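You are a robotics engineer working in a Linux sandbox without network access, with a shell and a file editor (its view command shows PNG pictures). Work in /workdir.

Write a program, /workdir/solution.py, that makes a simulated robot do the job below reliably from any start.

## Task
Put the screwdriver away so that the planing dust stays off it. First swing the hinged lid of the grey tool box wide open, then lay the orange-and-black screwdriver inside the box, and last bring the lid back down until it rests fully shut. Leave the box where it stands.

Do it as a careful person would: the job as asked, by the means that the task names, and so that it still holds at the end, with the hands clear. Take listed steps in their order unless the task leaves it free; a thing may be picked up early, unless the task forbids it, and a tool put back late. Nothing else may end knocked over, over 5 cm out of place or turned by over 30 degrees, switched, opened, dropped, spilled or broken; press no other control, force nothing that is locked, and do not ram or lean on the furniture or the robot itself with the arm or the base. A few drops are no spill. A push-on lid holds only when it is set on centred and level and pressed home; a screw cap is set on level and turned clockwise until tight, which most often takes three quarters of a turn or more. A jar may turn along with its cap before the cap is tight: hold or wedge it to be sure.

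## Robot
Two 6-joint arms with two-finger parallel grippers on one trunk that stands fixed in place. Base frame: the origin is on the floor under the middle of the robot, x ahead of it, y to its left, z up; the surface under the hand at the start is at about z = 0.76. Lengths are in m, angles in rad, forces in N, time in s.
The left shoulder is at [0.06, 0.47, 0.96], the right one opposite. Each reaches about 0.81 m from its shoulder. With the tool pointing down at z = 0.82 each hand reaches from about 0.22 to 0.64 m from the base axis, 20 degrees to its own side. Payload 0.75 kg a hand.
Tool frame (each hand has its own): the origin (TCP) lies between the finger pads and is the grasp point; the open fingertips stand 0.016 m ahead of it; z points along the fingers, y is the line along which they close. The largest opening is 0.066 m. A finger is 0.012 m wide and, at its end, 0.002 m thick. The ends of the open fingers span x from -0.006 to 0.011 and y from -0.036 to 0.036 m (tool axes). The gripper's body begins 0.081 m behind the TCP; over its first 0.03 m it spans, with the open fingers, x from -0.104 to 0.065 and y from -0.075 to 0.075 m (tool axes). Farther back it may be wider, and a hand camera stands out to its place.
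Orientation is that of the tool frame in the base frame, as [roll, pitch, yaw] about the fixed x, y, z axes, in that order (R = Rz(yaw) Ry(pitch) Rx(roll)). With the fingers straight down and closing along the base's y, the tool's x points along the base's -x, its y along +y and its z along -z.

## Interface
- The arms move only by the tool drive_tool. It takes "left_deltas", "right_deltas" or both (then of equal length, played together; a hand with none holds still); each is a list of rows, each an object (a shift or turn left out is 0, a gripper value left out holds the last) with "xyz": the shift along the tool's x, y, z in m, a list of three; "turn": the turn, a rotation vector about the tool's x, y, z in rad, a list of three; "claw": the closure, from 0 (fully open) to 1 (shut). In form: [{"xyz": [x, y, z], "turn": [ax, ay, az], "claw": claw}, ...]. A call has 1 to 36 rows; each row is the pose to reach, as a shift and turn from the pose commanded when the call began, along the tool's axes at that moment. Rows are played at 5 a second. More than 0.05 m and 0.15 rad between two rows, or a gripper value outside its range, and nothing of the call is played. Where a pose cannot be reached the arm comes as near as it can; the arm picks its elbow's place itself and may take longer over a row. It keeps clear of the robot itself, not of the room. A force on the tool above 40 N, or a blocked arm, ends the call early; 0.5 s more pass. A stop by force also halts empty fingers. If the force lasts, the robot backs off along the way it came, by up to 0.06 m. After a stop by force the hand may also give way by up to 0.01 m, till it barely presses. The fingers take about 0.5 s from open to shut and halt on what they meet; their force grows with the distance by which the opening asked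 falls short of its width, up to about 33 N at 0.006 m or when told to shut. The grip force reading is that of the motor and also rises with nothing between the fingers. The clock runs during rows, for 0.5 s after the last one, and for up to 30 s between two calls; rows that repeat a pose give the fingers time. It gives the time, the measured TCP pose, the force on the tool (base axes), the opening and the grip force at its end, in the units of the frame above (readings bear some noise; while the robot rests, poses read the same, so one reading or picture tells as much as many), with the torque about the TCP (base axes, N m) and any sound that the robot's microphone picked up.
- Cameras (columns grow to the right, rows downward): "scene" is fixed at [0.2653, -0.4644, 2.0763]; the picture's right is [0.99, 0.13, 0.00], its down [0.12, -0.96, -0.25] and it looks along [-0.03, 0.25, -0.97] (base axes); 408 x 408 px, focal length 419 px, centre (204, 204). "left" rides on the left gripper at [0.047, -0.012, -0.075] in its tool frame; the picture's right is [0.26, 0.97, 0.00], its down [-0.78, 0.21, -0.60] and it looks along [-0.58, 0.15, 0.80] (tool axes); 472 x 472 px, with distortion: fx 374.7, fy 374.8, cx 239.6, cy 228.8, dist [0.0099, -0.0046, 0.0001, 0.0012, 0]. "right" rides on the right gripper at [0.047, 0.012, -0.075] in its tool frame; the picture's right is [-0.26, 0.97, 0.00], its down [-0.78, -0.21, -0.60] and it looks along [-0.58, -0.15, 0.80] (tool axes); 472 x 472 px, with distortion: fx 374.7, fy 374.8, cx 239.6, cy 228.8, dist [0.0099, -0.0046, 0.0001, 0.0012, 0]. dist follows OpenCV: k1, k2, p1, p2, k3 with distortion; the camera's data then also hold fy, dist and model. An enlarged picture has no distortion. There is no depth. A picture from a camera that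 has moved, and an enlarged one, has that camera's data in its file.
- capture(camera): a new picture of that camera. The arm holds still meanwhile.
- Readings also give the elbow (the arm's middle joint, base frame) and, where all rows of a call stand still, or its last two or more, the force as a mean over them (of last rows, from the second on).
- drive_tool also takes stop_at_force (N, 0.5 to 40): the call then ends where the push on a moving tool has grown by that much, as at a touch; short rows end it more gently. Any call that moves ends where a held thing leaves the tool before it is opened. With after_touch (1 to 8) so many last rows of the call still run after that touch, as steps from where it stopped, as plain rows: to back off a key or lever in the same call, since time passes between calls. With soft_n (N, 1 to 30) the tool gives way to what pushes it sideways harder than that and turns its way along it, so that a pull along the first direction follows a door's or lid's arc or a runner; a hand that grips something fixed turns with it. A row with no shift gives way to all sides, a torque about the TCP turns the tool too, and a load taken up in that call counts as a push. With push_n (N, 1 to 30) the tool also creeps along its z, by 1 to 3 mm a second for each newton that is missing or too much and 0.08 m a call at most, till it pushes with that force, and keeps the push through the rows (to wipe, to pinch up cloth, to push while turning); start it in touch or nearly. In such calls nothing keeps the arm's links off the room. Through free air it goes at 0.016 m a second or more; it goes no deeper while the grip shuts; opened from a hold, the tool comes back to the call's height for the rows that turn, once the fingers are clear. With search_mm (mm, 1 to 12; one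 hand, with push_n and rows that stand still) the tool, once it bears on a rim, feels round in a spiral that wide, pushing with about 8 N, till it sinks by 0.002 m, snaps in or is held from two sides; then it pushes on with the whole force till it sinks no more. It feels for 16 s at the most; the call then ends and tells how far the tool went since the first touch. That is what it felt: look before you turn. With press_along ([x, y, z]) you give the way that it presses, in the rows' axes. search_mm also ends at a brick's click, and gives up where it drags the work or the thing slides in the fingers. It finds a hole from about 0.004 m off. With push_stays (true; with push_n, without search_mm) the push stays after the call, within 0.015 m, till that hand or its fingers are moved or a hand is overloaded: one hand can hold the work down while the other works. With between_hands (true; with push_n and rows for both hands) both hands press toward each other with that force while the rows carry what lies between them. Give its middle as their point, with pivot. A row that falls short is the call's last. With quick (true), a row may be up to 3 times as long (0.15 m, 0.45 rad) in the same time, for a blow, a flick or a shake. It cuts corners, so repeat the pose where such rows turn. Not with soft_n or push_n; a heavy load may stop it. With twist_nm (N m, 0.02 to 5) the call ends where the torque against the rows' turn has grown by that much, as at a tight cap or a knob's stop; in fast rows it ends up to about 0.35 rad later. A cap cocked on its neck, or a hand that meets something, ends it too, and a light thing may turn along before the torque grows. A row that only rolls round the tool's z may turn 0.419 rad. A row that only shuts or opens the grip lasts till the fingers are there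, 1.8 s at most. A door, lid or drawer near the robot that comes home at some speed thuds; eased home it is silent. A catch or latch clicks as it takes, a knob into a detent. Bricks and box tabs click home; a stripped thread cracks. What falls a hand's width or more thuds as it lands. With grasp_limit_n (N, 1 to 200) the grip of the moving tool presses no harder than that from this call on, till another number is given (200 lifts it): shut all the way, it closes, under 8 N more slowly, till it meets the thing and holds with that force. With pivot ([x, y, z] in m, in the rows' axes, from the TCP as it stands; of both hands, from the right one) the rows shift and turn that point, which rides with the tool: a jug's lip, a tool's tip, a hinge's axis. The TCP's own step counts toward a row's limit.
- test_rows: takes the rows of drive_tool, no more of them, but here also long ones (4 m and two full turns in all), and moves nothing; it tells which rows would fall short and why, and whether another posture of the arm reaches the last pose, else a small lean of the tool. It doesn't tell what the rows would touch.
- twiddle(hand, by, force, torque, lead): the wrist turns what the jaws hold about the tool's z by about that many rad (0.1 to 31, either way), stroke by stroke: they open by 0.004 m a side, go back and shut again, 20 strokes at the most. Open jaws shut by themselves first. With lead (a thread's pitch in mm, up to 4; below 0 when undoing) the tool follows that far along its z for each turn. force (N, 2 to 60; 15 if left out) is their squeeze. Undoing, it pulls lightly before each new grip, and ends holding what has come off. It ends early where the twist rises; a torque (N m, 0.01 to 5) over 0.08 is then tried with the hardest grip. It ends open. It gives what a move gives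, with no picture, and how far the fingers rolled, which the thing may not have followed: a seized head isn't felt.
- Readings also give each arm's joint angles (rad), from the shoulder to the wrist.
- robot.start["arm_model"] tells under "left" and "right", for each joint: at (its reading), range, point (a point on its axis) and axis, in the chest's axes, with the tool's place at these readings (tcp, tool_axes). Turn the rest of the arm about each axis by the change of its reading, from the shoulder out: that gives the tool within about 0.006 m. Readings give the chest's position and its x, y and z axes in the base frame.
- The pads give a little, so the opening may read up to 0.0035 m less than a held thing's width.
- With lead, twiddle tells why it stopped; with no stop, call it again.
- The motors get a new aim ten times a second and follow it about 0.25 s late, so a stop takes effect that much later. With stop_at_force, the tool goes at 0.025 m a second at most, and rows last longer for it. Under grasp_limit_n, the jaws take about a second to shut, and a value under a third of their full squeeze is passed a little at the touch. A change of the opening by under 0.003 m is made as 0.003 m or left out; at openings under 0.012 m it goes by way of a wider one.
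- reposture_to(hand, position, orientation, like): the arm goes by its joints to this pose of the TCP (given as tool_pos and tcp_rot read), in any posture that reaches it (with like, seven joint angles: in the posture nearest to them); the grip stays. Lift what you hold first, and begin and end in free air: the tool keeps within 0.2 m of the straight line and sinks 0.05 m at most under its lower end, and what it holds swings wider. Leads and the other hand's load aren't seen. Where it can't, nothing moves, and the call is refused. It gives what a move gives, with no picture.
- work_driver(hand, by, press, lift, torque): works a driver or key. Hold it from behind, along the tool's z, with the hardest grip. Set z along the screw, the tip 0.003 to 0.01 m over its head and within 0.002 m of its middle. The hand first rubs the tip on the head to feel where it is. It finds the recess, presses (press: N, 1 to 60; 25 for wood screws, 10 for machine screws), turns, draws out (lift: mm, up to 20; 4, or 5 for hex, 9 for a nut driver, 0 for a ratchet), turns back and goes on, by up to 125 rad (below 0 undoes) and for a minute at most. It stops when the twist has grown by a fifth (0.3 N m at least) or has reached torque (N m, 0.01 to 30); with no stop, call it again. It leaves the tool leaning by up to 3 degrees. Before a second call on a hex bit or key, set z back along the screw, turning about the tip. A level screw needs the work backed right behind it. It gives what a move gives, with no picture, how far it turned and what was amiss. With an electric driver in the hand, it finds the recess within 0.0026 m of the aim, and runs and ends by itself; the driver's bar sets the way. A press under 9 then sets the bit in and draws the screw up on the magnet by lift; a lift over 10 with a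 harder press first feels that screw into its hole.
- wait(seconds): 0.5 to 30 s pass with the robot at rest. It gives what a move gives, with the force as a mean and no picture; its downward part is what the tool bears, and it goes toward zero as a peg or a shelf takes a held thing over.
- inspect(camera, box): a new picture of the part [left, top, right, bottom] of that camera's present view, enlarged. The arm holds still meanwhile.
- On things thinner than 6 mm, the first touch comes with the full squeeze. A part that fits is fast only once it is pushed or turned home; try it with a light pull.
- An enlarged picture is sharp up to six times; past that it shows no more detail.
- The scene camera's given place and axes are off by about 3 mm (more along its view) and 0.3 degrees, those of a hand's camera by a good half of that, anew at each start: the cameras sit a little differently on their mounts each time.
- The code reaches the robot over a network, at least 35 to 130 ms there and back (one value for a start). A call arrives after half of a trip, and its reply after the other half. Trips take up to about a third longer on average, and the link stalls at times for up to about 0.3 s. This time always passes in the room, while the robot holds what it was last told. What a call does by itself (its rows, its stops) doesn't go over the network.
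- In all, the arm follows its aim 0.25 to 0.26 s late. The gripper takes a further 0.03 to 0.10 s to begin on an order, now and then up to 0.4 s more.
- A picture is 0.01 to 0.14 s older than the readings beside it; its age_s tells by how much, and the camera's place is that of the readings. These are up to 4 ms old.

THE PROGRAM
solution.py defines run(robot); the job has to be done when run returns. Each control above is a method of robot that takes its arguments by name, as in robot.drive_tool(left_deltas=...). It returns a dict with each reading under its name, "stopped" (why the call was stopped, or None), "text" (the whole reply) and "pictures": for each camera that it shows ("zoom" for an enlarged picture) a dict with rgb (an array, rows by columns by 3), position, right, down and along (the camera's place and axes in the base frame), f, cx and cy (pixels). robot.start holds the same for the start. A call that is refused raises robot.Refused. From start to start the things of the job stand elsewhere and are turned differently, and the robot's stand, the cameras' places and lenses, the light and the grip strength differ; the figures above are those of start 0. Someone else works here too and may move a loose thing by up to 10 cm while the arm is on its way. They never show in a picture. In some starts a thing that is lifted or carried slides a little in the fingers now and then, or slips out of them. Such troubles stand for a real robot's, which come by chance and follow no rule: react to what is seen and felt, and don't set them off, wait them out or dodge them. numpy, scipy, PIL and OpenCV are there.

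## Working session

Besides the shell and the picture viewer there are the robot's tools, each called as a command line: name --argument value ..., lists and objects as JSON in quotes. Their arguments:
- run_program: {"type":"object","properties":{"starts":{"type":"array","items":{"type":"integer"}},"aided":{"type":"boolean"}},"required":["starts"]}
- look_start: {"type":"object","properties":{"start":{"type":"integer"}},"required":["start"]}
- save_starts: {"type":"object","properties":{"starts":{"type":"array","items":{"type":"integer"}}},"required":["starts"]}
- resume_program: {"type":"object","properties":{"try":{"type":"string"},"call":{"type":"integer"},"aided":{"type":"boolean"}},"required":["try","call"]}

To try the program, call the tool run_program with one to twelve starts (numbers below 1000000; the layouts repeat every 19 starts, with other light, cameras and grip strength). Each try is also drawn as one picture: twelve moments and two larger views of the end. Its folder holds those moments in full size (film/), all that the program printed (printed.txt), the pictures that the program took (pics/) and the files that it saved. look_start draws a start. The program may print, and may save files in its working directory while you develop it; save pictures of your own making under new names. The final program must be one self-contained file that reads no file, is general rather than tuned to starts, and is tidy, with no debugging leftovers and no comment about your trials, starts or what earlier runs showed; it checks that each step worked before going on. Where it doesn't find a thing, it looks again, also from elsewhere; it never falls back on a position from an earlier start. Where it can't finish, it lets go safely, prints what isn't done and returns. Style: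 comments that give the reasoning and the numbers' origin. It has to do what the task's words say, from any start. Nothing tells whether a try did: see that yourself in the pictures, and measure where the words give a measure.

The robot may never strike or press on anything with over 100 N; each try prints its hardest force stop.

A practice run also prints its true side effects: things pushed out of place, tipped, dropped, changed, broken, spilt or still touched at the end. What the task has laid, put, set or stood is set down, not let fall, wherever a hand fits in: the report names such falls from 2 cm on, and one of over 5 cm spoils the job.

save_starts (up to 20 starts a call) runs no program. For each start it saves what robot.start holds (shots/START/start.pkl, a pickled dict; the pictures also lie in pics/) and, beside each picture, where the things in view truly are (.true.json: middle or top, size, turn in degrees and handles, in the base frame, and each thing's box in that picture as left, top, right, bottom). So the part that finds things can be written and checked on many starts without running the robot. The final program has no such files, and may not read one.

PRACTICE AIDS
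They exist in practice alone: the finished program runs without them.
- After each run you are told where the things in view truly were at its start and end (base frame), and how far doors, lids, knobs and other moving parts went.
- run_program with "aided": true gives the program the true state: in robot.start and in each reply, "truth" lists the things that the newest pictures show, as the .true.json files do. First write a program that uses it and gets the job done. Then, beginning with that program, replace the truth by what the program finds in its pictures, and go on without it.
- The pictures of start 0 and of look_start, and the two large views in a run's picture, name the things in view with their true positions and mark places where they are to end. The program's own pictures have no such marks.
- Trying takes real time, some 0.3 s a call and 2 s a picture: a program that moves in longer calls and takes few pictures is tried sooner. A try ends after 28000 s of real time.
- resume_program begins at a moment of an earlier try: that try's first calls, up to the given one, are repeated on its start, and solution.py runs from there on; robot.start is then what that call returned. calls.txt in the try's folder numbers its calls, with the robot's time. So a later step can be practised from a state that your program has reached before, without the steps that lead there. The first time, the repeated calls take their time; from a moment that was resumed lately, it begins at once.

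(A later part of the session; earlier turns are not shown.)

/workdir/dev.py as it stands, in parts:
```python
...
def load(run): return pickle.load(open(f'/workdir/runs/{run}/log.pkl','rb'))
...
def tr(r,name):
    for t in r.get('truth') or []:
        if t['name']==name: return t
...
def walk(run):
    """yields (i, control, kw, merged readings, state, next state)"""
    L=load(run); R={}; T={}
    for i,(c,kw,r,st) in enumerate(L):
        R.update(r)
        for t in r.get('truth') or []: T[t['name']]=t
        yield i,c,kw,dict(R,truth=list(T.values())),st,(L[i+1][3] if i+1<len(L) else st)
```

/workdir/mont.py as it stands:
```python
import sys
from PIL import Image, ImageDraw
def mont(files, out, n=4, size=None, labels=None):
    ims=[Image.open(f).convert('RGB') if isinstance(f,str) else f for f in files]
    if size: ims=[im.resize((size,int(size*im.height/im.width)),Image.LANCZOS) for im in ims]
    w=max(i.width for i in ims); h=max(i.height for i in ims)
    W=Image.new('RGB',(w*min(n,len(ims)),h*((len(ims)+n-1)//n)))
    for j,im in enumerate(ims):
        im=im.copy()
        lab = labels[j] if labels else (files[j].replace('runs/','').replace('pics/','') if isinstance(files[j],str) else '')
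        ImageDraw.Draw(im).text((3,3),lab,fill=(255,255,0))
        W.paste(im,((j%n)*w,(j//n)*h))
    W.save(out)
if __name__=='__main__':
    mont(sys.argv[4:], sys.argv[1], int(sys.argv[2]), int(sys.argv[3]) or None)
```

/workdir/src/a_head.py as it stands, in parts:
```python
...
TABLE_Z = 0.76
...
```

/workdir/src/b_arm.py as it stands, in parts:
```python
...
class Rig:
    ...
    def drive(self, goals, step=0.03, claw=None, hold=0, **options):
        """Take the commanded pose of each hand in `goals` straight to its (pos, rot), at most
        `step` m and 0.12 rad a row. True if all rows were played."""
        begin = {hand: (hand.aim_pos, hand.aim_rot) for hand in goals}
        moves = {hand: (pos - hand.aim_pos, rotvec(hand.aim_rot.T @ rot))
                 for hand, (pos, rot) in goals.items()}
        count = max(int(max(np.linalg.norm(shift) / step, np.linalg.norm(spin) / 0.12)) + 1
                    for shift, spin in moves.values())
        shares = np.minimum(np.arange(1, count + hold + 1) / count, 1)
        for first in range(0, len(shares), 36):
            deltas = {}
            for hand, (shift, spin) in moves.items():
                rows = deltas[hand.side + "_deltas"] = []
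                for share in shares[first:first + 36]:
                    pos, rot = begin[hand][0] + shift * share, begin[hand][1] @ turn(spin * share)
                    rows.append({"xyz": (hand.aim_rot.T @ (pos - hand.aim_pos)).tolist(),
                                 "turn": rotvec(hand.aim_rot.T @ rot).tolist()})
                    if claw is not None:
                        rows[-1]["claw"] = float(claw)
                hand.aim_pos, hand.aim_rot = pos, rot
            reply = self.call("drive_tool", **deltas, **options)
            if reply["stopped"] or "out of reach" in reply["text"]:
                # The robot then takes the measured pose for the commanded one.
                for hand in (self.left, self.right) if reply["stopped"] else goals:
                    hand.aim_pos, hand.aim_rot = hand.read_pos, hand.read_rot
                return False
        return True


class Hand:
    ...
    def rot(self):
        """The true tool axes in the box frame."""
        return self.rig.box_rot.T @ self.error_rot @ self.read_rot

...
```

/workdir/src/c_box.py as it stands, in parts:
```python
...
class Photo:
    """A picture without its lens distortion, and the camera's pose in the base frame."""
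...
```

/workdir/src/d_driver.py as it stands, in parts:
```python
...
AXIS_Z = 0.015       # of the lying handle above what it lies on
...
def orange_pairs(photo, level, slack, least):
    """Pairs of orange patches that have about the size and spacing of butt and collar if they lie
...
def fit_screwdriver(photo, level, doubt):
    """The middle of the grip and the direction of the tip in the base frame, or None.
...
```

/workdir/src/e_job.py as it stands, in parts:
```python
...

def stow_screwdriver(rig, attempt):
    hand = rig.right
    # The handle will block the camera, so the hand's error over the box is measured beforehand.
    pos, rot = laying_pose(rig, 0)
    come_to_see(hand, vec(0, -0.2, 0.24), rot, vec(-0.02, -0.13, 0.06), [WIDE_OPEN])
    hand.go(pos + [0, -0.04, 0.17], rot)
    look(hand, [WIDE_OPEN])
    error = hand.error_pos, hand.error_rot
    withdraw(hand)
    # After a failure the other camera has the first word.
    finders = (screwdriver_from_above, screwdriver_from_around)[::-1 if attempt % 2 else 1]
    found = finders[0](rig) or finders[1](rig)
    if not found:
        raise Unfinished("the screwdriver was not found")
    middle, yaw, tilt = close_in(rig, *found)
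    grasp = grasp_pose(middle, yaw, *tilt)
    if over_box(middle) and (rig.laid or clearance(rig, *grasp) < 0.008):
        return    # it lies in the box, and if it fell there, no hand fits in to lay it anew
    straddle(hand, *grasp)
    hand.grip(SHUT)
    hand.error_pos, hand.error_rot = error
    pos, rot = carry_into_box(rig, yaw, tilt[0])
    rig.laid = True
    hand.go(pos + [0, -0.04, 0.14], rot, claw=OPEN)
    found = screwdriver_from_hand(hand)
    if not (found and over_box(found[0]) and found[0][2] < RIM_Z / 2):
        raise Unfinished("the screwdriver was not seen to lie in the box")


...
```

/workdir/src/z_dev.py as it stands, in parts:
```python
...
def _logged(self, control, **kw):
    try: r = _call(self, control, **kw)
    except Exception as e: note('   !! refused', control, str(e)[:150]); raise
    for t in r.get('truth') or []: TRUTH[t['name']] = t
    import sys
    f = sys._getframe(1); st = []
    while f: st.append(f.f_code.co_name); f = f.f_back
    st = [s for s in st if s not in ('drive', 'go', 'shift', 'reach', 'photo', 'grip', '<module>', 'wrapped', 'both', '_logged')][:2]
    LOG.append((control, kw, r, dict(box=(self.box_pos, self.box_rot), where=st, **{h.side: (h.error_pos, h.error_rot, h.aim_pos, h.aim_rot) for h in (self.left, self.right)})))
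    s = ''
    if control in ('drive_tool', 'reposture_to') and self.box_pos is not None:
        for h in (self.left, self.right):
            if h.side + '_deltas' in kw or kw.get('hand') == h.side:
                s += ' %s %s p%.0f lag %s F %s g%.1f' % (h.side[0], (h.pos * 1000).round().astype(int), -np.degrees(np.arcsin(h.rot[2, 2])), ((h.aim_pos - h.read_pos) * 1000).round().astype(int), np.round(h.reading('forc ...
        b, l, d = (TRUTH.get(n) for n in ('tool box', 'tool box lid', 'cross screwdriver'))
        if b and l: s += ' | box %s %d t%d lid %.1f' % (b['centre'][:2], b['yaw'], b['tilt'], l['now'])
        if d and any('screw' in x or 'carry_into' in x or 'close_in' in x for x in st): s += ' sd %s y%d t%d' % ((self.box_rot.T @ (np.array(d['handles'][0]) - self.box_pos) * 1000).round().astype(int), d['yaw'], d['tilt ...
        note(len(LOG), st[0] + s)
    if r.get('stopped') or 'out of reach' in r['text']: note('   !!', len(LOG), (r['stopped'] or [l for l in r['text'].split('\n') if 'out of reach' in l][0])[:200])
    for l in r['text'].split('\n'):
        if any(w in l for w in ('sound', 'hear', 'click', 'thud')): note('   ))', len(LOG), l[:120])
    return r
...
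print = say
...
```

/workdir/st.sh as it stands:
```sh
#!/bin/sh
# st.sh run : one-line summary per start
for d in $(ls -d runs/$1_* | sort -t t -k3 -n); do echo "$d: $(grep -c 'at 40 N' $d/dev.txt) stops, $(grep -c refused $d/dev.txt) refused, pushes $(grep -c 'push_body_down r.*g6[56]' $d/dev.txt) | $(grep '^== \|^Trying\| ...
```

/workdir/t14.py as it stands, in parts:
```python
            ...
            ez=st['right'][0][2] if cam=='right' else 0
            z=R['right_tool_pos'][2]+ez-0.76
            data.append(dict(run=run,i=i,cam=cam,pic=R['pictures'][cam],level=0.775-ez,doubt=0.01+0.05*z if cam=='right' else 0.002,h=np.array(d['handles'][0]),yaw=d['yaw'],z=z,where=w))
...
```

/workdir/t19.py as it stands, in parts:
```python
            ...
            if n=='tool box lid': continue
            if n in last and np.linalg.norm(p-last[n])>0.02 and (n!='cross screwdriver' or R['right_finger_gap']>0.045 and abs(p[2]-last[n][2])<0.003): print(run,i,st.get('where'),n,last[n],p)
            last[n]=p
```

```bash
cd /workdir; ./st.sh 055 | cut -c1-60; for s in 118 112 122 130; do echo "#### $s"; n=$(grep -n "handle slipped" runs/055_start$s/dev.txt | cut -d: -f1); for k in $n; do sed -n "$((k-14)),$((k))p" runs/055_start$s/dev.txt | grep -v "sight" | sed -e 's/\[ */[/g; s/  */ /g; s/| box.*lid 105.0//; s/screwdriver/sd/g' | cut -c1-170; echo; done; done
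```

```text
runs/055_start109: 0 stops, 0 refused, pushes 0 | open [0.36
runs/055_start112: 0 stops, 0 refused, pushes 1 | open [0.42
runs/055_start116: 0 stops, 0 refused, pushes 1 | open [0.36
runs/055_start117: 0 stops, 0 refused, pushes 1 | open [0.37
runs/055_start118: 0 stops, 9 refused, pushes 1 | open [0.35
runs/055_start121: 0 stops, 0 refused, pushes 2 | open [0.36
runs/055_start122: 0 stops, 0 refused, pushes 1 | open [0.36
runs/055_start124: 0 stops, 0 refused, pushes 0 | open [0.39
runs/055_start126: 0 stops, 0 refused, pushes 1 | open [0.30
runs/055_start129: 0 stops, 0 refused, pushes 1 | open [0.32
runs/055_start130: 0 stops, 0 refused, pushes 1 | open [0.37
runs/055_start132: 0 stops, 0 refused, pushes 1 | open [0.37
#### 118
138 close_in r [43 -261 215] p81 lag [0 3 8] F [-18 -20 -7] g65.5  sd [28 -327 15] y-93 t0
 .. 139 sd_from_hand (array([20.6, -326.3, 20.9]), -103)
140 close_in r [33 -294 121] p79 lag [1 3 22] F [17 16 -2] g65.5  sd [28 -327 15] y-93 t0
 .. 141 sd_from_hand (array([24.7, -325.9, 21.6]), -103)
142 close_in r [36 -290 98] p83 lag [1 1 4] F [2 3 6] g65.5  sd [28 -327 15] y-93 t0
 .. 143 sd_from_hand (array([24.3, -325.7, 21.2]), -103)
144 straddle r [26 -318 82] p79 lag [5 2 21] F [16 15 -4] g53.6  sd [28 -327 15] y-93 t0
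145 straddle r [30 -317 82] p80 lag [5 2 21] F [15 16 -2] g53.6  sd [28 -327 15] y-93 t0
146 straddle r [29 -319 68] p82 lag [3 1 10] F [9 9 1] g53.6  sd [28 -327 15] y-93 t0
147 straddle r [28 -321 50] p82 lag [2 -1 3] F [2 2 5] g53.6  sd [28 -327 15] y-93 t0
148 straddle r [25 -325 28] p81 lag [2 0 3] F [0 0 4] g53.6  sd [28 -327 15] y-93 t0
149 stow_sd r [25 -326 28] p81 lag [2 0 3] F [-5 -4 5] g32.0  sd [24 -326 15] y-90 t3
150 carry_into_box r [10 -330 65] p79 lag [6 5 22] F [3 2 1] g0.0  sd [18 -331 15] y-90 t0
 !! 150 stopped in row 4 (right hand): the held thing left the tool; the commanded pose is now the measured one
Trying to lay the sd in the box: the handle slipped.

#### 112
135 close_in r [135 -312 109] p88 lag [4 0 24] F [26 9 -1] g66.0  sd [112 -321 15] y-157 t157
 .. 136 sd_from_hand (array([112.7, -323.6, 9.6]), -154)
137 close_in r [129 -314 76] p89 lag [5 1 20] F [19 6 -2] g66.0  sd [112 -321 15] y-157 t157
 .. 138 sd_from_hand (array([115.6, -322.5, 16. ]), -154)
139 straddle r [115 -322 74] p90 lag [6 0 23] F [21 6 -3] g54.0  sd [112 -321 15] y-157 t157
140 straddle r [113 -324 75] p89 lag [8 1 26] F [5 2 -7] g54.0  sd [112 -321 15] y-157 t157
141 straddle r [115 -323 78] p90 lag [9 1 26] F [-5 -2 -8] g54.0  sd [112 -321 15] y-157 t157
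142 straddle r [123 -320 74] p87 lag [1 -1 5] F [8 2 5] g54.0  sd [112 -321 15] y-157 t157
143 straddle r [116 -323 40] p90 lag [1 0 2] F [-2 -1 4] g54.0  sd [112 -321 15] y-157 t157
144 straddle r [117 -323 24] p90 lag [0 0 1] F [4 1 8] g54.0  sd [112 -321 15] y-157 t157
145 stow_sd r [117 -324 24] p90 lag [0 1 1] F [-1 0 8] g33.0  sd [113 -325 16] y-161 t161
146 carry_into_box r [114 -333 61] p86 lag [10 3 29] F [-4 -2 -10] g33.0  sd [102 -327 48] y-160 t163
147 carry_into_box r [122 -330 140] p88 lag [11 3 110] F [3 0 0] g0.0  sd [109 -327 15] y-162 t173
 !! 147 stopped in row 4 (right hand): the held thing left the tool; the commanded pose is now the measured one
Trying to lay the sd in the box: the handle slipped.

166 close_in r [164 -314 137] p85 lag [-1 1 1] F [5 2 6] g66.0  sd [109 -327 15] y-162 t173
 .. 167 sd_from_hand (array([112.5, -331.1, 12.5]), -158)
168 close_in r [147 -316 76] p86 lag [0 2 0] F [5 0 6] g66.0  sd [109 -327 15] y-162 t173
 .. 169 sd_from_hand (array([113.9, -329.3, 16.5]), -158)
170 straddle r [107 -333 58] p86 lag [6 1 20] F [20 6 -6] g54.0  sd [109 -327 15] y-162 t173
171 straddle r [111 -334 75] p86 lag [8 1 24] F [9 3 -7] g54.0  sd [109 -327 15] y-162 t173
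172 straddle r [110 -335 76] p86 lag [10 2 26] F [2 1 -9] g54.0  sd [109 -327 15] y-162 t173
173 straddle r [120 -332 77] p84 lag [3 2 3] F [-4 -1 6] g54.0  sd [109 -327 15] y-162 t173
174 straddle r [115 -331 39] p85 lag [1 2 2] F [-2 -1 5] g54.0  sd [109 -327 15] y-162 t173
175 straddle r [114 -330 25] p86 lag [1 2 0] F [4 0 6] g54.0  sd [109 -327 15] y-162 t173
176 stow_sd r [113 -329 25] p86 lag [1 1 1] F [-12 -3 6] g33.1  sd [110 -329 15] y-163 t173
177 carry_into_box r [113 -337 64] p86 lag [9 2 27] F [-4 -1 -10] g32.9  sd [103 -331 49] y-162 t176
178 carry_into_box r [120 -335 135] p86 lag [10 2 112] F [6 1 2] g0.0  sd [112 -337 16] y-149 t157
 !! 178 stopped in row 4 (right hand): the held thing left the tool; the commanded pose is now the measured one
Trying to lay the sd in the box: the handle slipped.

#### 122
 .. 140 sd_from_hand (array([-115.5, -261.6, 21.3]), -23)
141 close_in r [-164 -260 143] p79 lag [0 0 -2] F [0 2 8] g66.0  sd [-110 -276 15] y-18 t0
 .. 142 sd_from_hand (array([-112.8, -265.7, 20.8]), -24)
143 close_in r [-150 -260 110] p79 lag [0 0 -1] F [1 2 7] g66.0  sd [-110 -276 15] y-18 t0
 .. 144 sd_from_hand (array([-111.8, -267.5, 20.4]), -24)
145 straddle r [-115 -282 106] p80 lag [5 3 3] F [-12 -6 -1] g54.1  sd [-110 -276 15] y-18 t0
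146 straddle r [-105 -276 85] p79 lag [0 0 -1] F [2 2 8] g54.1  sd [-110 -276 15] y-18 t0
147 straddle r [-109 -278 80] p79 lag [-1 -1 0] F [1 0 5] g54.1  sd [-110 -276 15] y-18 t0
148 straddle r [-111 -276 58] p79 lag [0 1 -1] F [1 -2 6] g54.1  sd [-110 -276 15] y-18 t0
149 straddle r [-109 -271 42] p79 lag [-2 0 -1] F [5 2 7] g54.1  sd [-110 -276 15] y-18 t0
150 straddle r [-112 -268 27] p79 lag [-1 -1 -1] F [4 2 8] g54.1  sd [-110 -276 15] y-18 t0
151 stow_sd r [-112 -267 27] p79 lag [-1 -1 0] F [1 0 9] g34.0  sd [-107 -272 15] y-22 t2
152 carry_into_box r [-124 -281 77] p82 lag [5 3 10] F [-3 -1 0] g0.0  sd [-122 -284 15] y-20 t22
 !! 152 stopped in row 3 (right hand): the held thing left the tool; the commanded pose is now the measured one
Trying to lay the sd in the box: the handle slipped.

#### 130
 .. 142 sd_from_hand (array([2.2, -329.9, 13.8]), 152)
143 close_in r [56 -369 129] p79 lag [0 2 1] F [3 -1 6] g66.0  sd [4 -328 15] y152 t0
 .. 144 sd_from_hand (array([1.6, -327.7, 14.9]), 152)
145 close_in r [38 -354 74] p79 lag [1 2 0] F [2 -1 5] g66.0  sd [4 -328 15] y152 t0
 .. 146 sd_from_hand (array([3.1, -327.6, 16.2]), 152)
147 straddle r [5 -339 65] p79 lag [4 3 12] F [13 4 -5] g53.9  sd [4 -328 15] y152 t0
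148 straddle r [8 -337 77] p79 lag [5 3 13] F [10 4 -6] g53.9  sd [4 -328 15] y152 t0
149 straddle r [12 -331 65] p79 lag [-1 0 0] F [2 0 6] g53.9  sd [4 -328 15] y152 t0
150 straddle r [5 -332 37] p79 lag [0 1 1] F [3 1 6] g53.9  sd [4 -328 15] y152 t0
151 straddle r [2 -330 22] p79 lag [1 2 1] F [-1 0 6] g53.9  sd [4 -328 15] y152 t0
152 stow_sd r [2 -329 22] p79 lag [2 2 2] F [2 -1 6] g31.6  sd [3 -329 15] y151 t1
153 carry_into_box r [-12 -331 71] p78 lag [9 3 16] F [-2 1 -10] g31.6  sd [-4 -330 61] y151 t2
154 carry_into_box r [-4 -328 166] p78 lag [7 2 70] F [3 1 1] g0.0  sd [18 -340 15] y149 t0
 !! 154 stopped in row 6 (right hand): the held thing left the tool; the commanded pose is now the measured one
Trying to lay the sd in the box: the handle slipped.
```

```bash
cd /workdir && cat > t25.py <<'E'
from dev import *
for run in sorted(g[5:] for p in sys.argv[1:] for g in glob.glob('runs/'+p)):
    try: W=list(walk(run))
    except Exception as e: continue
    for k,(i,c,kw,R,st,nx) in enumerate(W):
        if c=='drive_tool' and st['where'][0]=='stow_screwdriver' and 'right_deltas' in kw and kw['right_deltas'][-1].get('claw')==1:
            out=[]
            for j in range(k,k+7):
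                R2=W[j][3]; d=tr(R2,'cross screwdriver'); rot=Rotation.from_euler('xyz',R2['right_tcp_rot']).as_matrix()
                rel=rot.T@(np.array(d['handles'][0])-R2['right_tool_pos'])*1000
                out.append('%s g%.1f'%(rel.round().astype(int)[[0,2]],R2['right_finger_gap']*1000))
                if R2['right_finger_gap']<0.01: out.append('SLIP z%.0f'%(1000*(R2['right_tool_pos'][2]-R['right_tool_pos'][2]))); break
            print(run[:3],run[9:],'F%.0f'%R['right_gripper_force'],' '.join(out[:3]+out[3:][-1:]).replace('[ ','[').replace('  ',' '))
E
python3 t25.py '053_*' '054_*' '055_*'; python3 - <<'E'
import pickle
L=pickle.load(open('/workdir/runs/055_start112/log.pkl','rb'))
print([l for l in L[147][2]['text'].split('\n') if not l.startswith(('left','chest'))]); print([t for t in L[145][2]['truth'] if 'screw' in t['name']])
E
```

```text
053 100 F33 [-3 4] g31.6 [-4 4] g31.6 [-5 4] g31.6 [8 2] g31.6
053 101 F33 [-11  5] g31.9 [-12  5] g31.9 [-14  7] g31.8 [-2 7] g31.2
053 102 F33 [2 6] g31.5 [1 6] g31.5 [1 5] g31.5 [-2 4] g31.5
053 103 F32 [-13  6] g31.4 [-13  6] g31.4 [-14  6] g31.4 [-3 8] g31.4
053 104 F33 [3 5] g31.7 [2 5] g31.7 [1 5] g31.7 [-3 5] g31.7
053 106 F33 [2 12] g31.5 [3 13] g31.5 [4 12] g31.5 [1 13] g31.5
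053 108 F22 [-5 5] g31.7 [-4 3] g31.7 [-3 4] g31.7 [-6 6] g31.7
053 109 F30 [-6 6] g31.9 [-6 6] g31.9 [-7 6] g31.9 [-7 7] g31.9
053 110 F33 [-9 10] g31.7 [-8 10] g31.7 [-6 10] g31.7 [6 8] g31.4
053 111 F33 [3 5] g31.3 [2 6] g31.3 [2 5] g31.3 [1 6] g31.3
054 101 F33 [-14  7] g31.7 [-15  7] g31.7 [-16  8] g31.7 [-2 7] g31.3
054 102 F32 [5 6] g31.8 [4 5] g31.8 [4 4] g31.8 [1 4] g31.8
054 103 F32 [-9 8] g33.9 [-11  8] g33.9 [-12  8] g33.9 [-3 9] g33.9
054 105 F27 [4 10] g32.4 [3 10] g32.4 [1 9] g32.4 [-7 8] g32.1
054 107 F33 [-12  8] g32.4 [-13  8] g32.4 [-15  9] g32.4 [-3 13] g31.6
054 109 F30 [-5 7] g32.1 [-5 7] g32.1 [-5 8] g32.1 [-6 8] g32.1
054 112 F33 [-2 9] g33.4 [3 47] g19.9 [3 49] g0.0 SLIP z39
054 112 F33 [-6 11] g34.0 [-5 12] g33.8 [-6 12] g33.8 [-6 13] g33.8
054 114 F26 [-4 8] g32.4 [-4 8] g32.4 [-4 8] g32.4 [0 10] g32.4
054 116 F33 [1 3] g31.9 [-2 2] g31.9 [-4 2] g31.9 [-9 7] g31.9
054 118 F33 [-1 13] g32.9 [-1 13] g32.2 [1 14] g32.0 [-7 17] g31.1
054 119 F27 [-4 3] g31.8 [-5 3] g31.8 [-6 3] g31.8 [5 2] g31.8
054 127 F24 [-5 8] g33.4 [-4 8] g33.2 [-4 8] g33.2 [-5 9] g33.2
055 109 F30 [-3 8] g32.1 [-5 8] g32.1 [-5 7] g32.1 [-6 8] g32.1
055 112 F34 [-3 8] g33.0 [-4 8] g33.0 [-4 120] g0.0 SLIP z111
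055 112 F33 [-3 10] g33.1 [-3 10] g32.9 [-8 114] g0.0 SLIP z105
055 112 F33 [-1 7] g31.9 [-2 7] g31.9 [-1 7] g31.9 [0 6] g31.3
055 116 F33 [0 2] g31.0 [-2 1] g31.0 [-4 1] g31.0 [-9 5] g30.7
055 117 F28 [-1 6] g32.1 [-1 6] g32.1 [-1 5] g32.1 [-4 6] g32.1
055 118 F33 [1 13] g32.0 [9 53] g0.0 SLIP z40
055 118 F33 [2 9] g31.3 [1 9] g31.3 [2 9] g31.3 [-5 12] g31.1
055 121 F33 [3 5] g31.7 [3 5] g31.7 [3 4] g31.7 [-1 4] g31.6
055 122 F33 [-7 11] g34.0 [-9 58] g0.0 SLIP z49
055 122 F33 [-6 9] g31.4 [-8 9] g31.4 [-10 10] g31.4 [-1 11] g31.4
055 124 F33 [5 3] g32.0 [5 4] g32.0 [4 4] g32.0 [-4 6] g32.0
055 126 F33 [-12  7] g31.9 [-13  7] g31.9 [-14  8] g31.9 [-1 10] g31.9
055 129 F33 [-8 11] g33.3 [-8 11] g33.3 [-7 11] g33.3 [5 10] g31.7
055 130 F33 [2 7] g31.6 [1 7] g31.6 [45 141] g0.0 SLIP z141
055 130 F33 [0 6] g31.6 [0 5] g31.6 [-1 6] g31.6 [-1 6] g31.6
055 132 F26 [1 6] g31.7 [0 6] g31.7 [-2 6] g31.7 [0 6] g31.4
['time_s: 198.3', 'right_tool_pos: [0.532, -0.3439, 0.8947]', 'right_tcp_rot: [-3.136, 0.019, 0.463]', 'right_force: [3.4, 0.0, 0.2]', 'right_wrist_torque: [0.03, 0.16, 0.0]', 'right_finger_gap: 0.0', 'right_gripper_force: 25.9', 'right_joint angles: [0.26, 0.545, 0.0, 1.333, 0.002, 1.281, 2.937]', 'right_elbow: [0.26, -0.417, 1.1861]', "right joints allow a turn about the tool's z of: [0.0, -5.934]", 'stopped in row 4 (right hand): the held thing left the tool; the commanded pose is now the measured one']
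[{'name': 'cross screwdriver', 'centre': [0.477, -0.363, 0.768], 'size': [0.204, 0.034, 0.031], 'yaw': -161.0, 'tilt': 161, 'foot_top_z': [0.735, 0.8], 'handles': [[0.53, -0.345, 0.776]]}]
```

```bash
cd /workdir && cat > solution.py <<'E'
import numpy as np
from scipy.spatial.transform import Rotation
def run(robot):
    def show(n,r):
        d=[t for t in r['truth'] if 'screw' in t['name']][0]; rot=Rotation.from_euler('xyz',r['right_tcp_rot']).as_matrix()
        print(n,'z %.1f'%(r['right_tool_pos'][2]*1000-760),'rel',(rot.T@(np.array(d['handles'][0])-r['right_tool_pos'])*1000).round(),'tilt',d['tilt'],'g %.1f'%(1000*r['right_finger_gap']),'Fz',r['right_force'][2],r['stopped'] or '')
    for i in range(4):
        r=robot.drive_tool(right_deltas=[dict(xyz=[0,0,0.002]),dict(xyz=[0,0,0.004])]); show('down',r)
    r=robot.drive_tool(right_deltas=[dict(claw=1.0)]*2,grasp_limit_n=200); show('shut',r)
    for h in (0.06,0.14):
        r=robot.drive_tool(right_deltas=[dict(xyz=[0,0,-z]) for z in np.arange(0.02,h+0.001,0.02)]); show('up',r)
    r=robot.drive_tool(right_deltas=[dict(turn=[0,0,-z]) for z in np.arange(0.1,0.6,0.1)]); show('turn',r)
E
grep -n "^14[3-9]\|^15[0-1]" runs/055_start122/calls.txt | cut -c1-150 | tail -4
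```

```text
148:148 193.8 s drive_tool
149:149 195.0 s drive_tool
150:150 196.1 s drive_tool
151:151 197.3 s drive_tool
```

resume_program --try "055_start122" --call 150 --aided true

```text
start 122: the program ran to its end; ended at 206 s after 8 calls; force stops 2, the hardest at 61 N; side effects: none; picture: runs/056_start122/film.png
truly, at the start (base frame, m): tool box lid middle [0.364, -0.022, 0.927], turned to -0.0 degrees (shut 0.0, open 105.0); cross screwdriver middle [0.313, -0.323, 0.775], turned -18.0 degrees; tool box middle [0.365, -0.022, 0.821], turned -87.0 degrees
truly, at the end (base frame, m): tool box lid middle [0.538, -0.013, 0.977], turned to 105.0 degrees (shut 0.0, open 105.0); cross screwdriver middle [0.313, -0.322, 0.775], turned -19.0 degrees; tool box middle [0.363, -0.022, 0.822], turned -87.0 degrees; taped cord splice middle [0.651, -0.398, 0.767], turned 138.0 degrees
truly, parts that move: tool box lid turns from 0 (shut) to 105 (open) degrees: -0 at the start, -0 to 105 on the way, 105 at the end
down z 22.8 rel [-7. -8.  6.] tilt 0 g 54.1 Fz 7.4 
down z 20.7 rel [-7. -8.  4.] tilt 0 g 54.5 Fz 21.5 
down z 20.9 rel [-7. -8.  4.] tilt 0 g 54.1 Fz 7.6 stopped in row 2 (right hand): the force on the tool passed its limit at 42 N (the readings are from after the stop); the commanded pose is now the measured one
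down z 20.9 rel [-6. -8.  4.] tilt 0 g 55.1 Fz 22.5 
shut z 20.9 rel [-7. -6.  4.] tilt 0 g 51.2 Fz -0.3 stopped in row 1 (right hand): the force on the tool passed its limit at 61 N (the readings are from after the stop); the commanded pose is now the measured one
up z 72.4 rel [-10.   2.  57.] tilt 0 g 51.8 Fz -11.3 
up z 208.2 rel [-11.   0. 196.] tilt 0 g 51.8 Fz -9.5 
turn z 210.7 rel [ -9.  -5. 198.] tilt 0 g 51.8 Fz -6.3
```

resume_program --try "055_start112" --call 144 --aided true

```text
start 112: the program ran to its end; ended at 204 s after 8 calls; force stops 0; side effects: cross screwdriver was let fall 4 cm into its place; picture: runs/057_start112/film.png
truly, at the start (base frame, m): tool box lid middle [0.424, -0.012, 0.927], turned to -0.0 degrees (shut 0.0, open 105.0); cross screwdriver middle [0.477, -0.363, 0.768], turned -157.0 degrees; tool box middle [0.425, -0.012, 0.821], turned -92.0 degrees
truly, at the end (base frame, m): tool box lid middle [0.595, -0.017, 0.977], turned to 105.0 degrees (shut 0.0, open 105.0); cross screwdriver middle [0.478, -0.374, 0.768], turned -157.0 degrees; tool box middle [0.421, -0.01, 0.822], turned -92.0 degrees; taped cord splice middle [0.695, -0.404, 0.767], turned 139.0 degrees
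truly, parts that move: tool box lid turns from 0 (shut) to 105 (open) degrees: -0 at the start, -0 to 105 on the way, 105 at the end; planer lock-on button slides from 0 (shut) to 4 (open) mm: -0 at the start, -0 to -0 on the way, -0 at the end; planer trigger slides from 0 (shut) to 7 (open) mm: -0 at the start, -0 to -0 on the way, -0 at the end; planer depth knob turns from 0 (shut) to 300 (open) degrees: 75 at the start, 75 to 75 on the way, 75 at the end; planer front shoe slides from 0 (shut) to 2 (open) mm: 0.5 at the start, 0.5 to 0.5 on the way, 0.5 at the end
down z 23.3 rel [-3. -3.  8.] tilt 157 g 53.9 Fz 11.7 
down z 23.2 rel [-3. -4.  8.] tilt 157 g 53.9 Fz 16.8 
down z 23.0 rel [-3. -4.  8.] tilt 157 g 53.6 Fz 22.0 
down z 22.9 rel [-4. -4.  8.] tilt 157 g 53.6 Fz 26.3 
shut z 22.7 rel [-7. -1.  7.] tilt 170 g 33.1 Fz 22.4 
up z 39.9 rel [-6. -1.  7.] tilt 173 g 32.9 Fz -10.7 
up z 131.5 rel [  5.   8. 114.] tilt 154 g 0.0 Fz 1.2 stopped in row 5 (right hand): the held thing left the tool; the commanded pose is now the measured one
turn z 131.5 rel [  2.  10. 114.] tilt 154 g 0.0 Fz 0.5
```

resume_program --try "055_start118" --call 148 --aided true

```text
start 118: the program ran to its end; ended at 220 s after 8 calls; force stops 0; side effects: screwdriver is still touched; picture: runs/058_start118/film.png
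truly, at the start (base frame, m): tool box lid middle [0.354, 0.154, 0.927], turned to -0.0 degrees (shut 0.0, open 105.0); cross screwdriver middle [0.409, -0.226, 0.775], turned -93.0 degrees; tool box middle [0.355, 0.154, 0.821], turned -84.0 degrees
truly, at the end (base frame, m): tool box lid middle [0.524, 0.173, 0.977], turned to 105.0 degrees (shut 0.0, open 105.0); cross screwdriver middle [0.441, -0.196, 0.926], turned -67.0 degrees; tool box middle [0.351, 0.154, 0.822], turned -84.0 degrees; taped cord splice middle [0.651, -0.398, 0.767], turned 138.0 degrees
truly, parts that move: tool box lid turns from 0 (shut) to 105 (open) degrees: -0 at the start, -0 to 105 on the way, 105 at the end
down z 24.9 rel [ 1.  4. 10.] tilt 0 g 53.6 Fz 4.9 
down z 20.7 rel [1. 3. 5.] tilt 0 g 53.6 Fz 5.4 
down z 20.1 rel [1. 3. 5.] tilt 0 g 53.3 Fz 12.1 
down z 19.8 rel [1. 3. 5.] tilt 0 g 52.6 Fz 17.0 
shut z 19.4 rel [ 2. -0.  4.] tilt 1 g 31.3 Fz 15.4 
up z 50.6 rel [ 3.  0. 25.] tilt 6 g 31.0 Fz -8.9 
up z 191.5 rel [ 4. -1. 24.] tilt 7 g 31.0 Fz -7.4 
turn z 194.3 rel [ 4.  1. 25.] tilt 4 g 31.0 Fz -5.7
```

```bash
cd /workdir && ls runs/057_start112/film | head -20; python3 - <<'E'
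from dev import *
ims=[];labs=[]
for run,calls in (('055_start112',(134,136,138,167,169)),('055_start118',(139,141,143))):
    L=load(run)
    for c in calls:
        p=L[c][2].get('pictures',{})
        if 'right' in p: ims.append(Image.fromarray(p['right']['rgb']).resize((330,330))); labs.append(f'{run[9:]} {c}')
mont(ims,'view/a.png',4,None,labs)
E
```

```text
00_0s.png
01_20s.png
02_35s.png
03_52s.png
04_69s.png
05_79s.png
06_98s.png
07_112s.png
08_138s.png
09_163s.png
10_183s.png
11_204s.png
```

View /workdir/view/a.png

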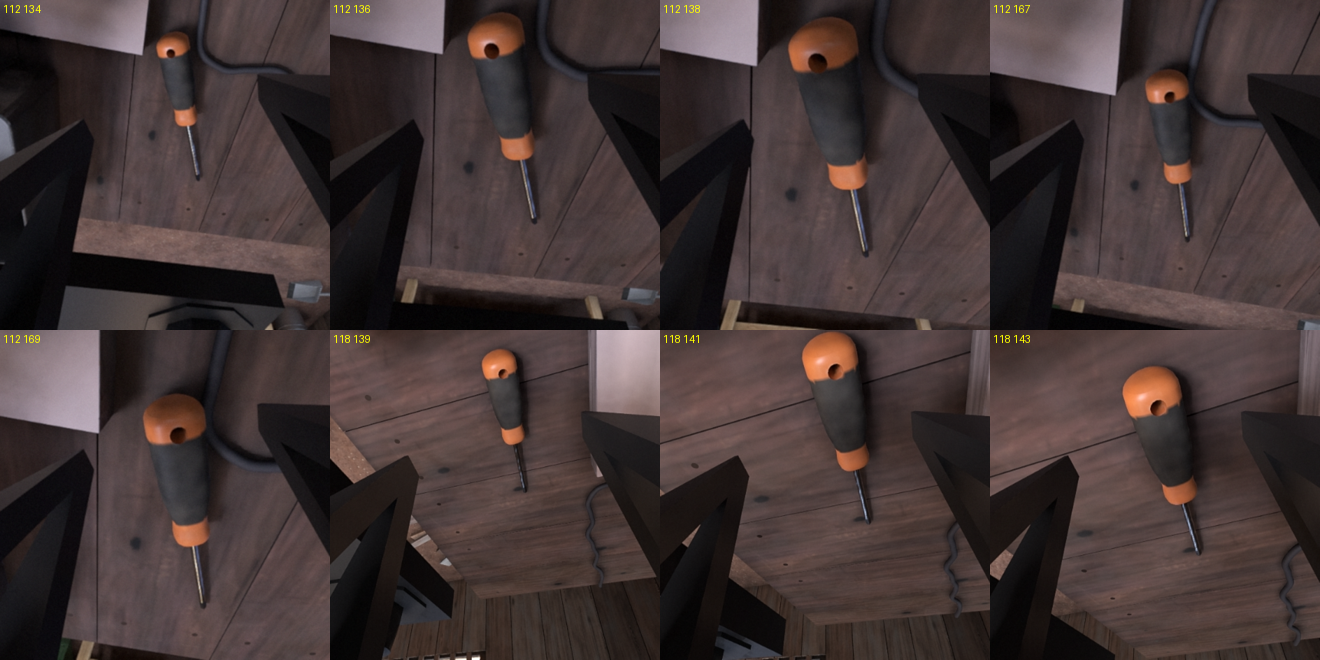

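```bash
cd /workdir; n=$(grep -n "not seen to lie" runs/055_start118/dev.txt | cut -d: -f1); sed -n "$((n-18)),$((n+48))p" runs/055_start118/dev.txt | grep -v "sight" | sed -e 's/\[ */[/g; s/  */ /g; s/| box.*lid 105.0//; s/screwdriver/sd/g' | cut -c1-170; grep -h "not seen to lie" runs/05[345]_*/dev.txt | wc -l
```

```text
179 carry_into_box r [4 -334 62] p76 lag [6 5 23] F [-2 0 -8] g31.3  sd [12 -335 58] y-89 t6
180 carry_into_box r [14 -327 218] p78 lag [0 1 25] F [-1 -1 -8] g31.3  sd [22 -326 213] y-89 t7
181 carry_into_box r [-38 -327 229] p77 lag [-2 -2 16] F [11 13 2] g31.1  sd [-27 -326 225] y-53 t9
182 carry_into_box r [-42 -332 221] p78 lag [0 0 15] F [11 14 2] g31.1  sd [-30 -326 218] y22 t11
183 carry_into_box r [-42 -331 229] p74 lag [3 1 6] F [-13 -6 -6] g31.1  sd [-34 -324 224] y97 t12
184 carry_into_box r [1 -130 171] p75 lag [1 5 11] F [-17 -22 -6] g31.1  sd [9 -122 165] y97 t10
185 carry_into_box r [0 -85 130] p75 lag [2 4 10] F [-17 -28 -5] g31.1  sd [7 -78 124] y97 t10
186 carry_into_box r [1 -84 109] p75 lag [1 2 11] F [6 10 3] g31.1  sd [9 -77 102] y96 t10
187 lower r [-1 -86 87] p75 lag [2 2 9] F [5 8 4] g31.1  sd [7 -79 81] y97 t10
188 lower r [-1 -85 57] p75 lag [2 2 7] F [3 5 4] g31.1  sd [7 -79 51] y97 t10
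189 lower r [0 -86 37] p75 lag [3 2 7] F [3 5 4] g31.1  sd [8 -80 30] y97 t10
190 lower r [0 -86 31] p75 lag [2 3 8] F [1 2 4] g31.1  sd [9 -81 24] y97 t10
191 lower r [0 -86 26] p75 lag [2 3 7] F [-1 -1 5] g31.1  sd [9 -80 20] y97 t10
192 lower r [2 -85 26] p75 lag [1 1 3] F [0 -1 8] g31.1  sd [10 -79 19] y97 t10
193 let_go r [1 -86 22] p75 lag [1 2 7] F [-4 -7 6] g53.1  sd [7 -79 19] y97 t0
194 let_go r [-2 -89 106] p77 lag [3 5 35] F [-1 -4 -7] g53.3  sd [7 -79 19] y97 t0
195 stow_sd r [1 -119 171] p75 lag [2 -1 29] F [18 26 3] g66.1  sd [7 -79 19] y97 t0
 .. 196 sd_from_hand None
Trying to lay the sd in the box: the sd was not seen to lie in the box.
197 withdraw r [2 -120 260] p74 lag [1 0 49] F [-5 -6 -1] g66.1 
 !! 197 right hand out of reach, approached as far as the arm can: row 3 (row 3: the arm is stretched; short by 0.01 m and 0.0 rad)
198 withdraw r [4 -330 251] p74 lag [-1 0 9] F [15 11 5] g66.1 
199 swing r [-293 -823 395] p89 lag [247 524 -131] F [4 -10 8] g66.1 
 .. 200 box_in_photo 25/0.35 77/0.78 (array([0.3473, 0.1513]), np.float64(6.5), 103)
== stow_sd call 200 t 292 box [0.351, 0.154] -84.0 lid 105.0
201 swing r [-21 -333 295] p75 lag [-218 -512 105] F [-6 -6 -1] g66.1 
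202 come_to_see r [-2 -202 236] p75 lag [2 5 9] F [-12 -15 -4] g66.1  sd [7 -79 19] y97 t0
204 stow_sd r [1 -125 194] p75 lag [1 4 10] F [-14 -22 -6] g66.1  sd [7 -79 19] y97 t0
206 withdraw r [0 -125 265] p74 lag [-2 2 25] F [-7 -11 -3] g66.1  sd [7 -79 19] y97 t0
 !! 206 right hand out of reach, approached as far as the arm can: row 3 (row 3: the arm is stretched; short by 0.017 m and 0.0 rad)
207 withdraw r [-1 -328 256] p75 lag [1 -2 9] F [15 11 6] g66.1  sd [7 -79 19] y97 t0
208 swing r [-293 -822 395] p89 lag [244 524 -126] F [4 -10 7] g66.1 
 .. 211 sd_from_above (array([-1.2, -78.7, 14.3]), 90)
 .. 211 plan_grasp (12, 0)
 !! refused reposture_to it found no way there; nothing moved
212 swing r [71 -659 357] p85 lag [-346 -198 43] F [-18 1 -9] g66.1 
 !! refused reposture_to it found no way there; nothing moved
213 swing r [121 -388 303] p83 lag [-16 -273 60] F [-20 -11 -11] g66.1 
 !! refused reposture_to it found no way there; nothing moved
Trying to lay the sd in the box: it found no way there; nothing moved.
214 withdraw r [121 -387 303] p82 lag [1 1 7] F [-21 -10 -10] g66.1 
215 withdraw r [121 -387 303] p83 lag [1 1 7] F [-18 -8 -9] g66.1 
216 swing r [-293 -822 396] p89 lag [363 480 -85] F [5 -10 7] g66.1 
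 .. 217 box_in_photo 25/0.35 77/0.78 (array([0.3473, 0.1512]), np.float64(6.5), 103)
== stow_sd call 217 t 319 box [0.351, 0.154] -84.0 lid 105.0
218 swing r [-22 -334 294] p76 lag [-217 -511 106] F [-11 -8 -5] g66.1 
219 come_to_see r [1 -200 238] p75 lag [1 4 8] F [-8 -10 -2] g66.1  sd [7 -79 19] y97 t0
221 stow_sd r [1 -127 195] p75 lag [0 5 8] F [-14 -22 -6] g66.1  sd [7 -79 19] y97 t0
223 withdraw r [-2 -126 269] p74 lag [-1 2 19] F [-8 -11 -2] g66.1  sd [7 -79 19] y97 t0
 !! 223 right hand out of reach, approached as far as the arm can: row 3 (row 3: the arm is stretched; short by 0.011 m and 0.0 rad)
224 withdraw r [-2 -328 260] p75 lag [1 -2 9] F [14 10 5] g66.1  sd [7 -79 19] y97 t0
225 swing r [-293 -822 395] p89 lag [244 524 -123] F [4 -9 7] g66.1 
226 swing r [-160 -731 395] p89 lag [-125 -101 5] F [9 -6 7] g66.1 
227 sd_from_around r [-159 -730 395] p89 lag [-4 2 5] F [8 -6 7] g66.1  sd [7 -79 19] y97 t0
 .. 228 sd_from_hand None
229 swing r [-115 -549 395] p89 lag [-28 -182 5] F [6 0 3] g66.1 
230 sd_from_around r [-115 -549 395] p89 lag [-3 0 5] F [6 0 3] g66.1  sd [7 -79 19] y97 t0
 .. 231 sd_from_hand None
232 swing r [-166 -435 396] p89 lag [60 -108 4] F [3 1 0] g66.1 
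233 sd_from_around r [-167 -435 396] p89 lag [-1 -1 4] F [0 0 -2] g66.1  sd [7 -79 19] y97 t0
 .. 234 sd_from_hand None
235 swing r [-180 -420 396] p89 lag [14 -14 4] F [0 -2 -4] g66.1 
236 sd_from_around r [-180 -420 396] p89 lag [-1 0 4] F [-1 -2 -5] g66.1  sd [7 -79 19] y97 t0
2
```

```bash
cd /workdir && grep -B1 "not seen to lie" runs/054_start105/dev.txt | head -1; python3 - <<'E'
from dev import *
ims=[];labs=[]
import re
for run in ['055_start118','054_start105','055_start129','055_start116']:
    W=list(walk(run))
    k=[j for j,w in enumerate(W) if w[1]=='capture' and w[4]['where'][:2]==['screwdriver_from_hand','stow_screwdriver']][0]
    p=W[k][3]['pictures']['right']; ims.append(Image.fromarray(p['rgb']).resize((330,330))); labs.append(f'{run} {k}')
    ph=Photo(p); lev=TABLE_Z+AXIS_Z-W[k][4]['right'][0][2]
    print(run,[[(len(a[0]),len(b[0]),round(np.linalg.norm(a[1]-b[1])*1000)) for a,b in orange_pairs(ph,lev,0.4,l)] for l in (0.3,0.42,0.56)], fit_screwdriver(ph,lev,0.018))
mont(ims,'view/a.png',4,None,labs)
E
```

```text
   .. 157 screwdriver_from_hand None
055_start118 [[(68, 46, 57), (56, 46, 73), (46, 68, 57), (46, 56, 73)], [], []] None
054_start105 [[(1006, 449, 97), (449, 1006, 97)], [], []] None
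055_start129 [[(536, 921, 78), (921, 536, 78)], [(533, 882, 78), (882, 533, 78)], []] (array([0.321, 0.113, 0.766]), array([0.005, 1.   , 0.   ]))
055_start116 [[(1704, 1008, 90), (1008, 1704, 90)], [(1686, 924, 90), (924, 1686, 90)], [(1578, 765, 90), (765, 1578, 90)]] (array([ 0.34 , -0.025,  0.779]), array([-0.075,  0.997,  0.   ]))
```

View /workdir/view/a.png

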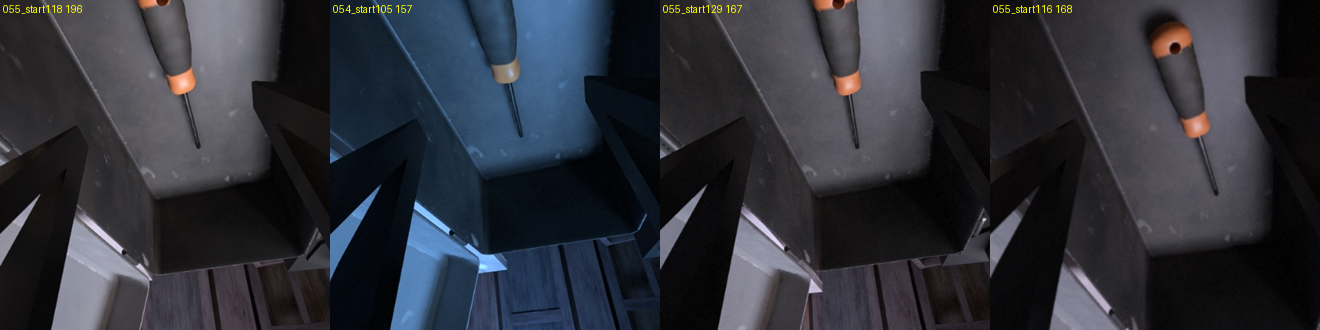

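```bash
cd /workdir && cat > solution.py <<'E'
import numpy as np
from scipy.spatial.transform import Rotation
def run(robot):
    def show(n,r):
        d=[t for t in r['truth'] if 'screw' in t['name']][0]; rot=Rotation.from_euler('xyz',r['right_tcp_rot']).as_matrix()
        print(n,'z %.1f'%(r['right_tool_pos'][2]*1000-760),'rel',(rot.T@(np.array(d['handles'][0])-r['right_tool_pos'])*1000).round(),'tilt',d['tilt'],'g %.1f'%(1000*r['right_finger_gap']),'Fz',r['right_force'][2],r['stopped'] or '')
    robot.capture(camera='right')
    for h in (0.04,0.03,0.02,0.02,0.02,0.02,0.02):
        r=robot.drive_tool(right_deltas=[dict(xyz=[0,0,-h/2]),dict(xyz=[0,0,-h])]); show('up',r)
        robot.capture(camera='right')
E
```

```text
(no output)
```

resume_program --try "055_start112" --call 145 --aided true

```text
start 112: the program ran to its end; ended at 202 s after 15 calls; force stops 0; side effects: screwdriver is still touched; picture: runs/059_start112/film.png
truly, at the start (base frame, m): tool box lid middle [0.424, -0.012, 0.927], turned to -0.0 degrees (shut 0.0, open 105.0); cross screwdriver middle [0.477, -0.363, 0.768], turned -157.0 degrees; tool box middle [0.425, -0.012, 0.821], turned -92.0 degrees
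truly, at the end (base frame, m): tool box lid middle [0.595, -0.017, 0.977], turned to 105.0 degrees (shut 0.0, open 105.0); cross screwdriver middle [0.471, -0.365, 0.914], turned -160.0 degrees; tool box middle [0.421, -0.01, 0.822], turned -92.0 degrees; taped cord splice middle [0.694, -0.405, 0.767], turned 139.0 degrees
truly, parts that move: tool box lid turns from 0 (shut) to 105 (open) degrees: -0 at the start, -0 to 105 on the way, 105 at the end
up z 36.1 rel [-3. -1.  8.] tilt 163 g 33.0 Fz -10.4 
up z 66.2 rel [-4. -1.  8.] tilt 163 g 33.0 Fz -10.4 
up z 86.7 rel [-4. -1.  8.] tilt 163 g 33.0 Fz -9.8 
up z 105.5 rel [-3. -1.  8.] tilt 163 g 33.0 Fz -10.7 
up z 125.8 rel [-4. -1.  8.] tilt 163 g 33.0 Fz -9.6 
up z 146.9 rel [-4. -1.  8.] tilt 163 g 33.0 Fz -11.5 
up z 166.5 rel [-4. -1.  9.] tilt 163 g 33.0 Fz -10.4
```

```bash
cd /workdir && python3 - <<'E'
from dev import *
f=sorted(glob.glob('runs/059_start112/pics/*right.png')); print(f)
f=f[-8:]
mont([Image.open(x).convert('RGB').resize((300,300)) for x in f[::2]],'view/a.png',4,None,[x[-14:] for x in f[::2]])
E
```

```text
['runs/059_start112/pics/175_right.png', 'runs/059_start112/pics/177_right.png', 'runs/059_start112/pics/179_right.png', 'runs/059_start112/pics/181_right.png', 'runs/059_start112/pics/183_right.png', 'runs/059_start112/pics/185_right.png', 'runs/059_start112/pics/187_right.png', 'runs/059_start112/pics/189_right.png']
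```

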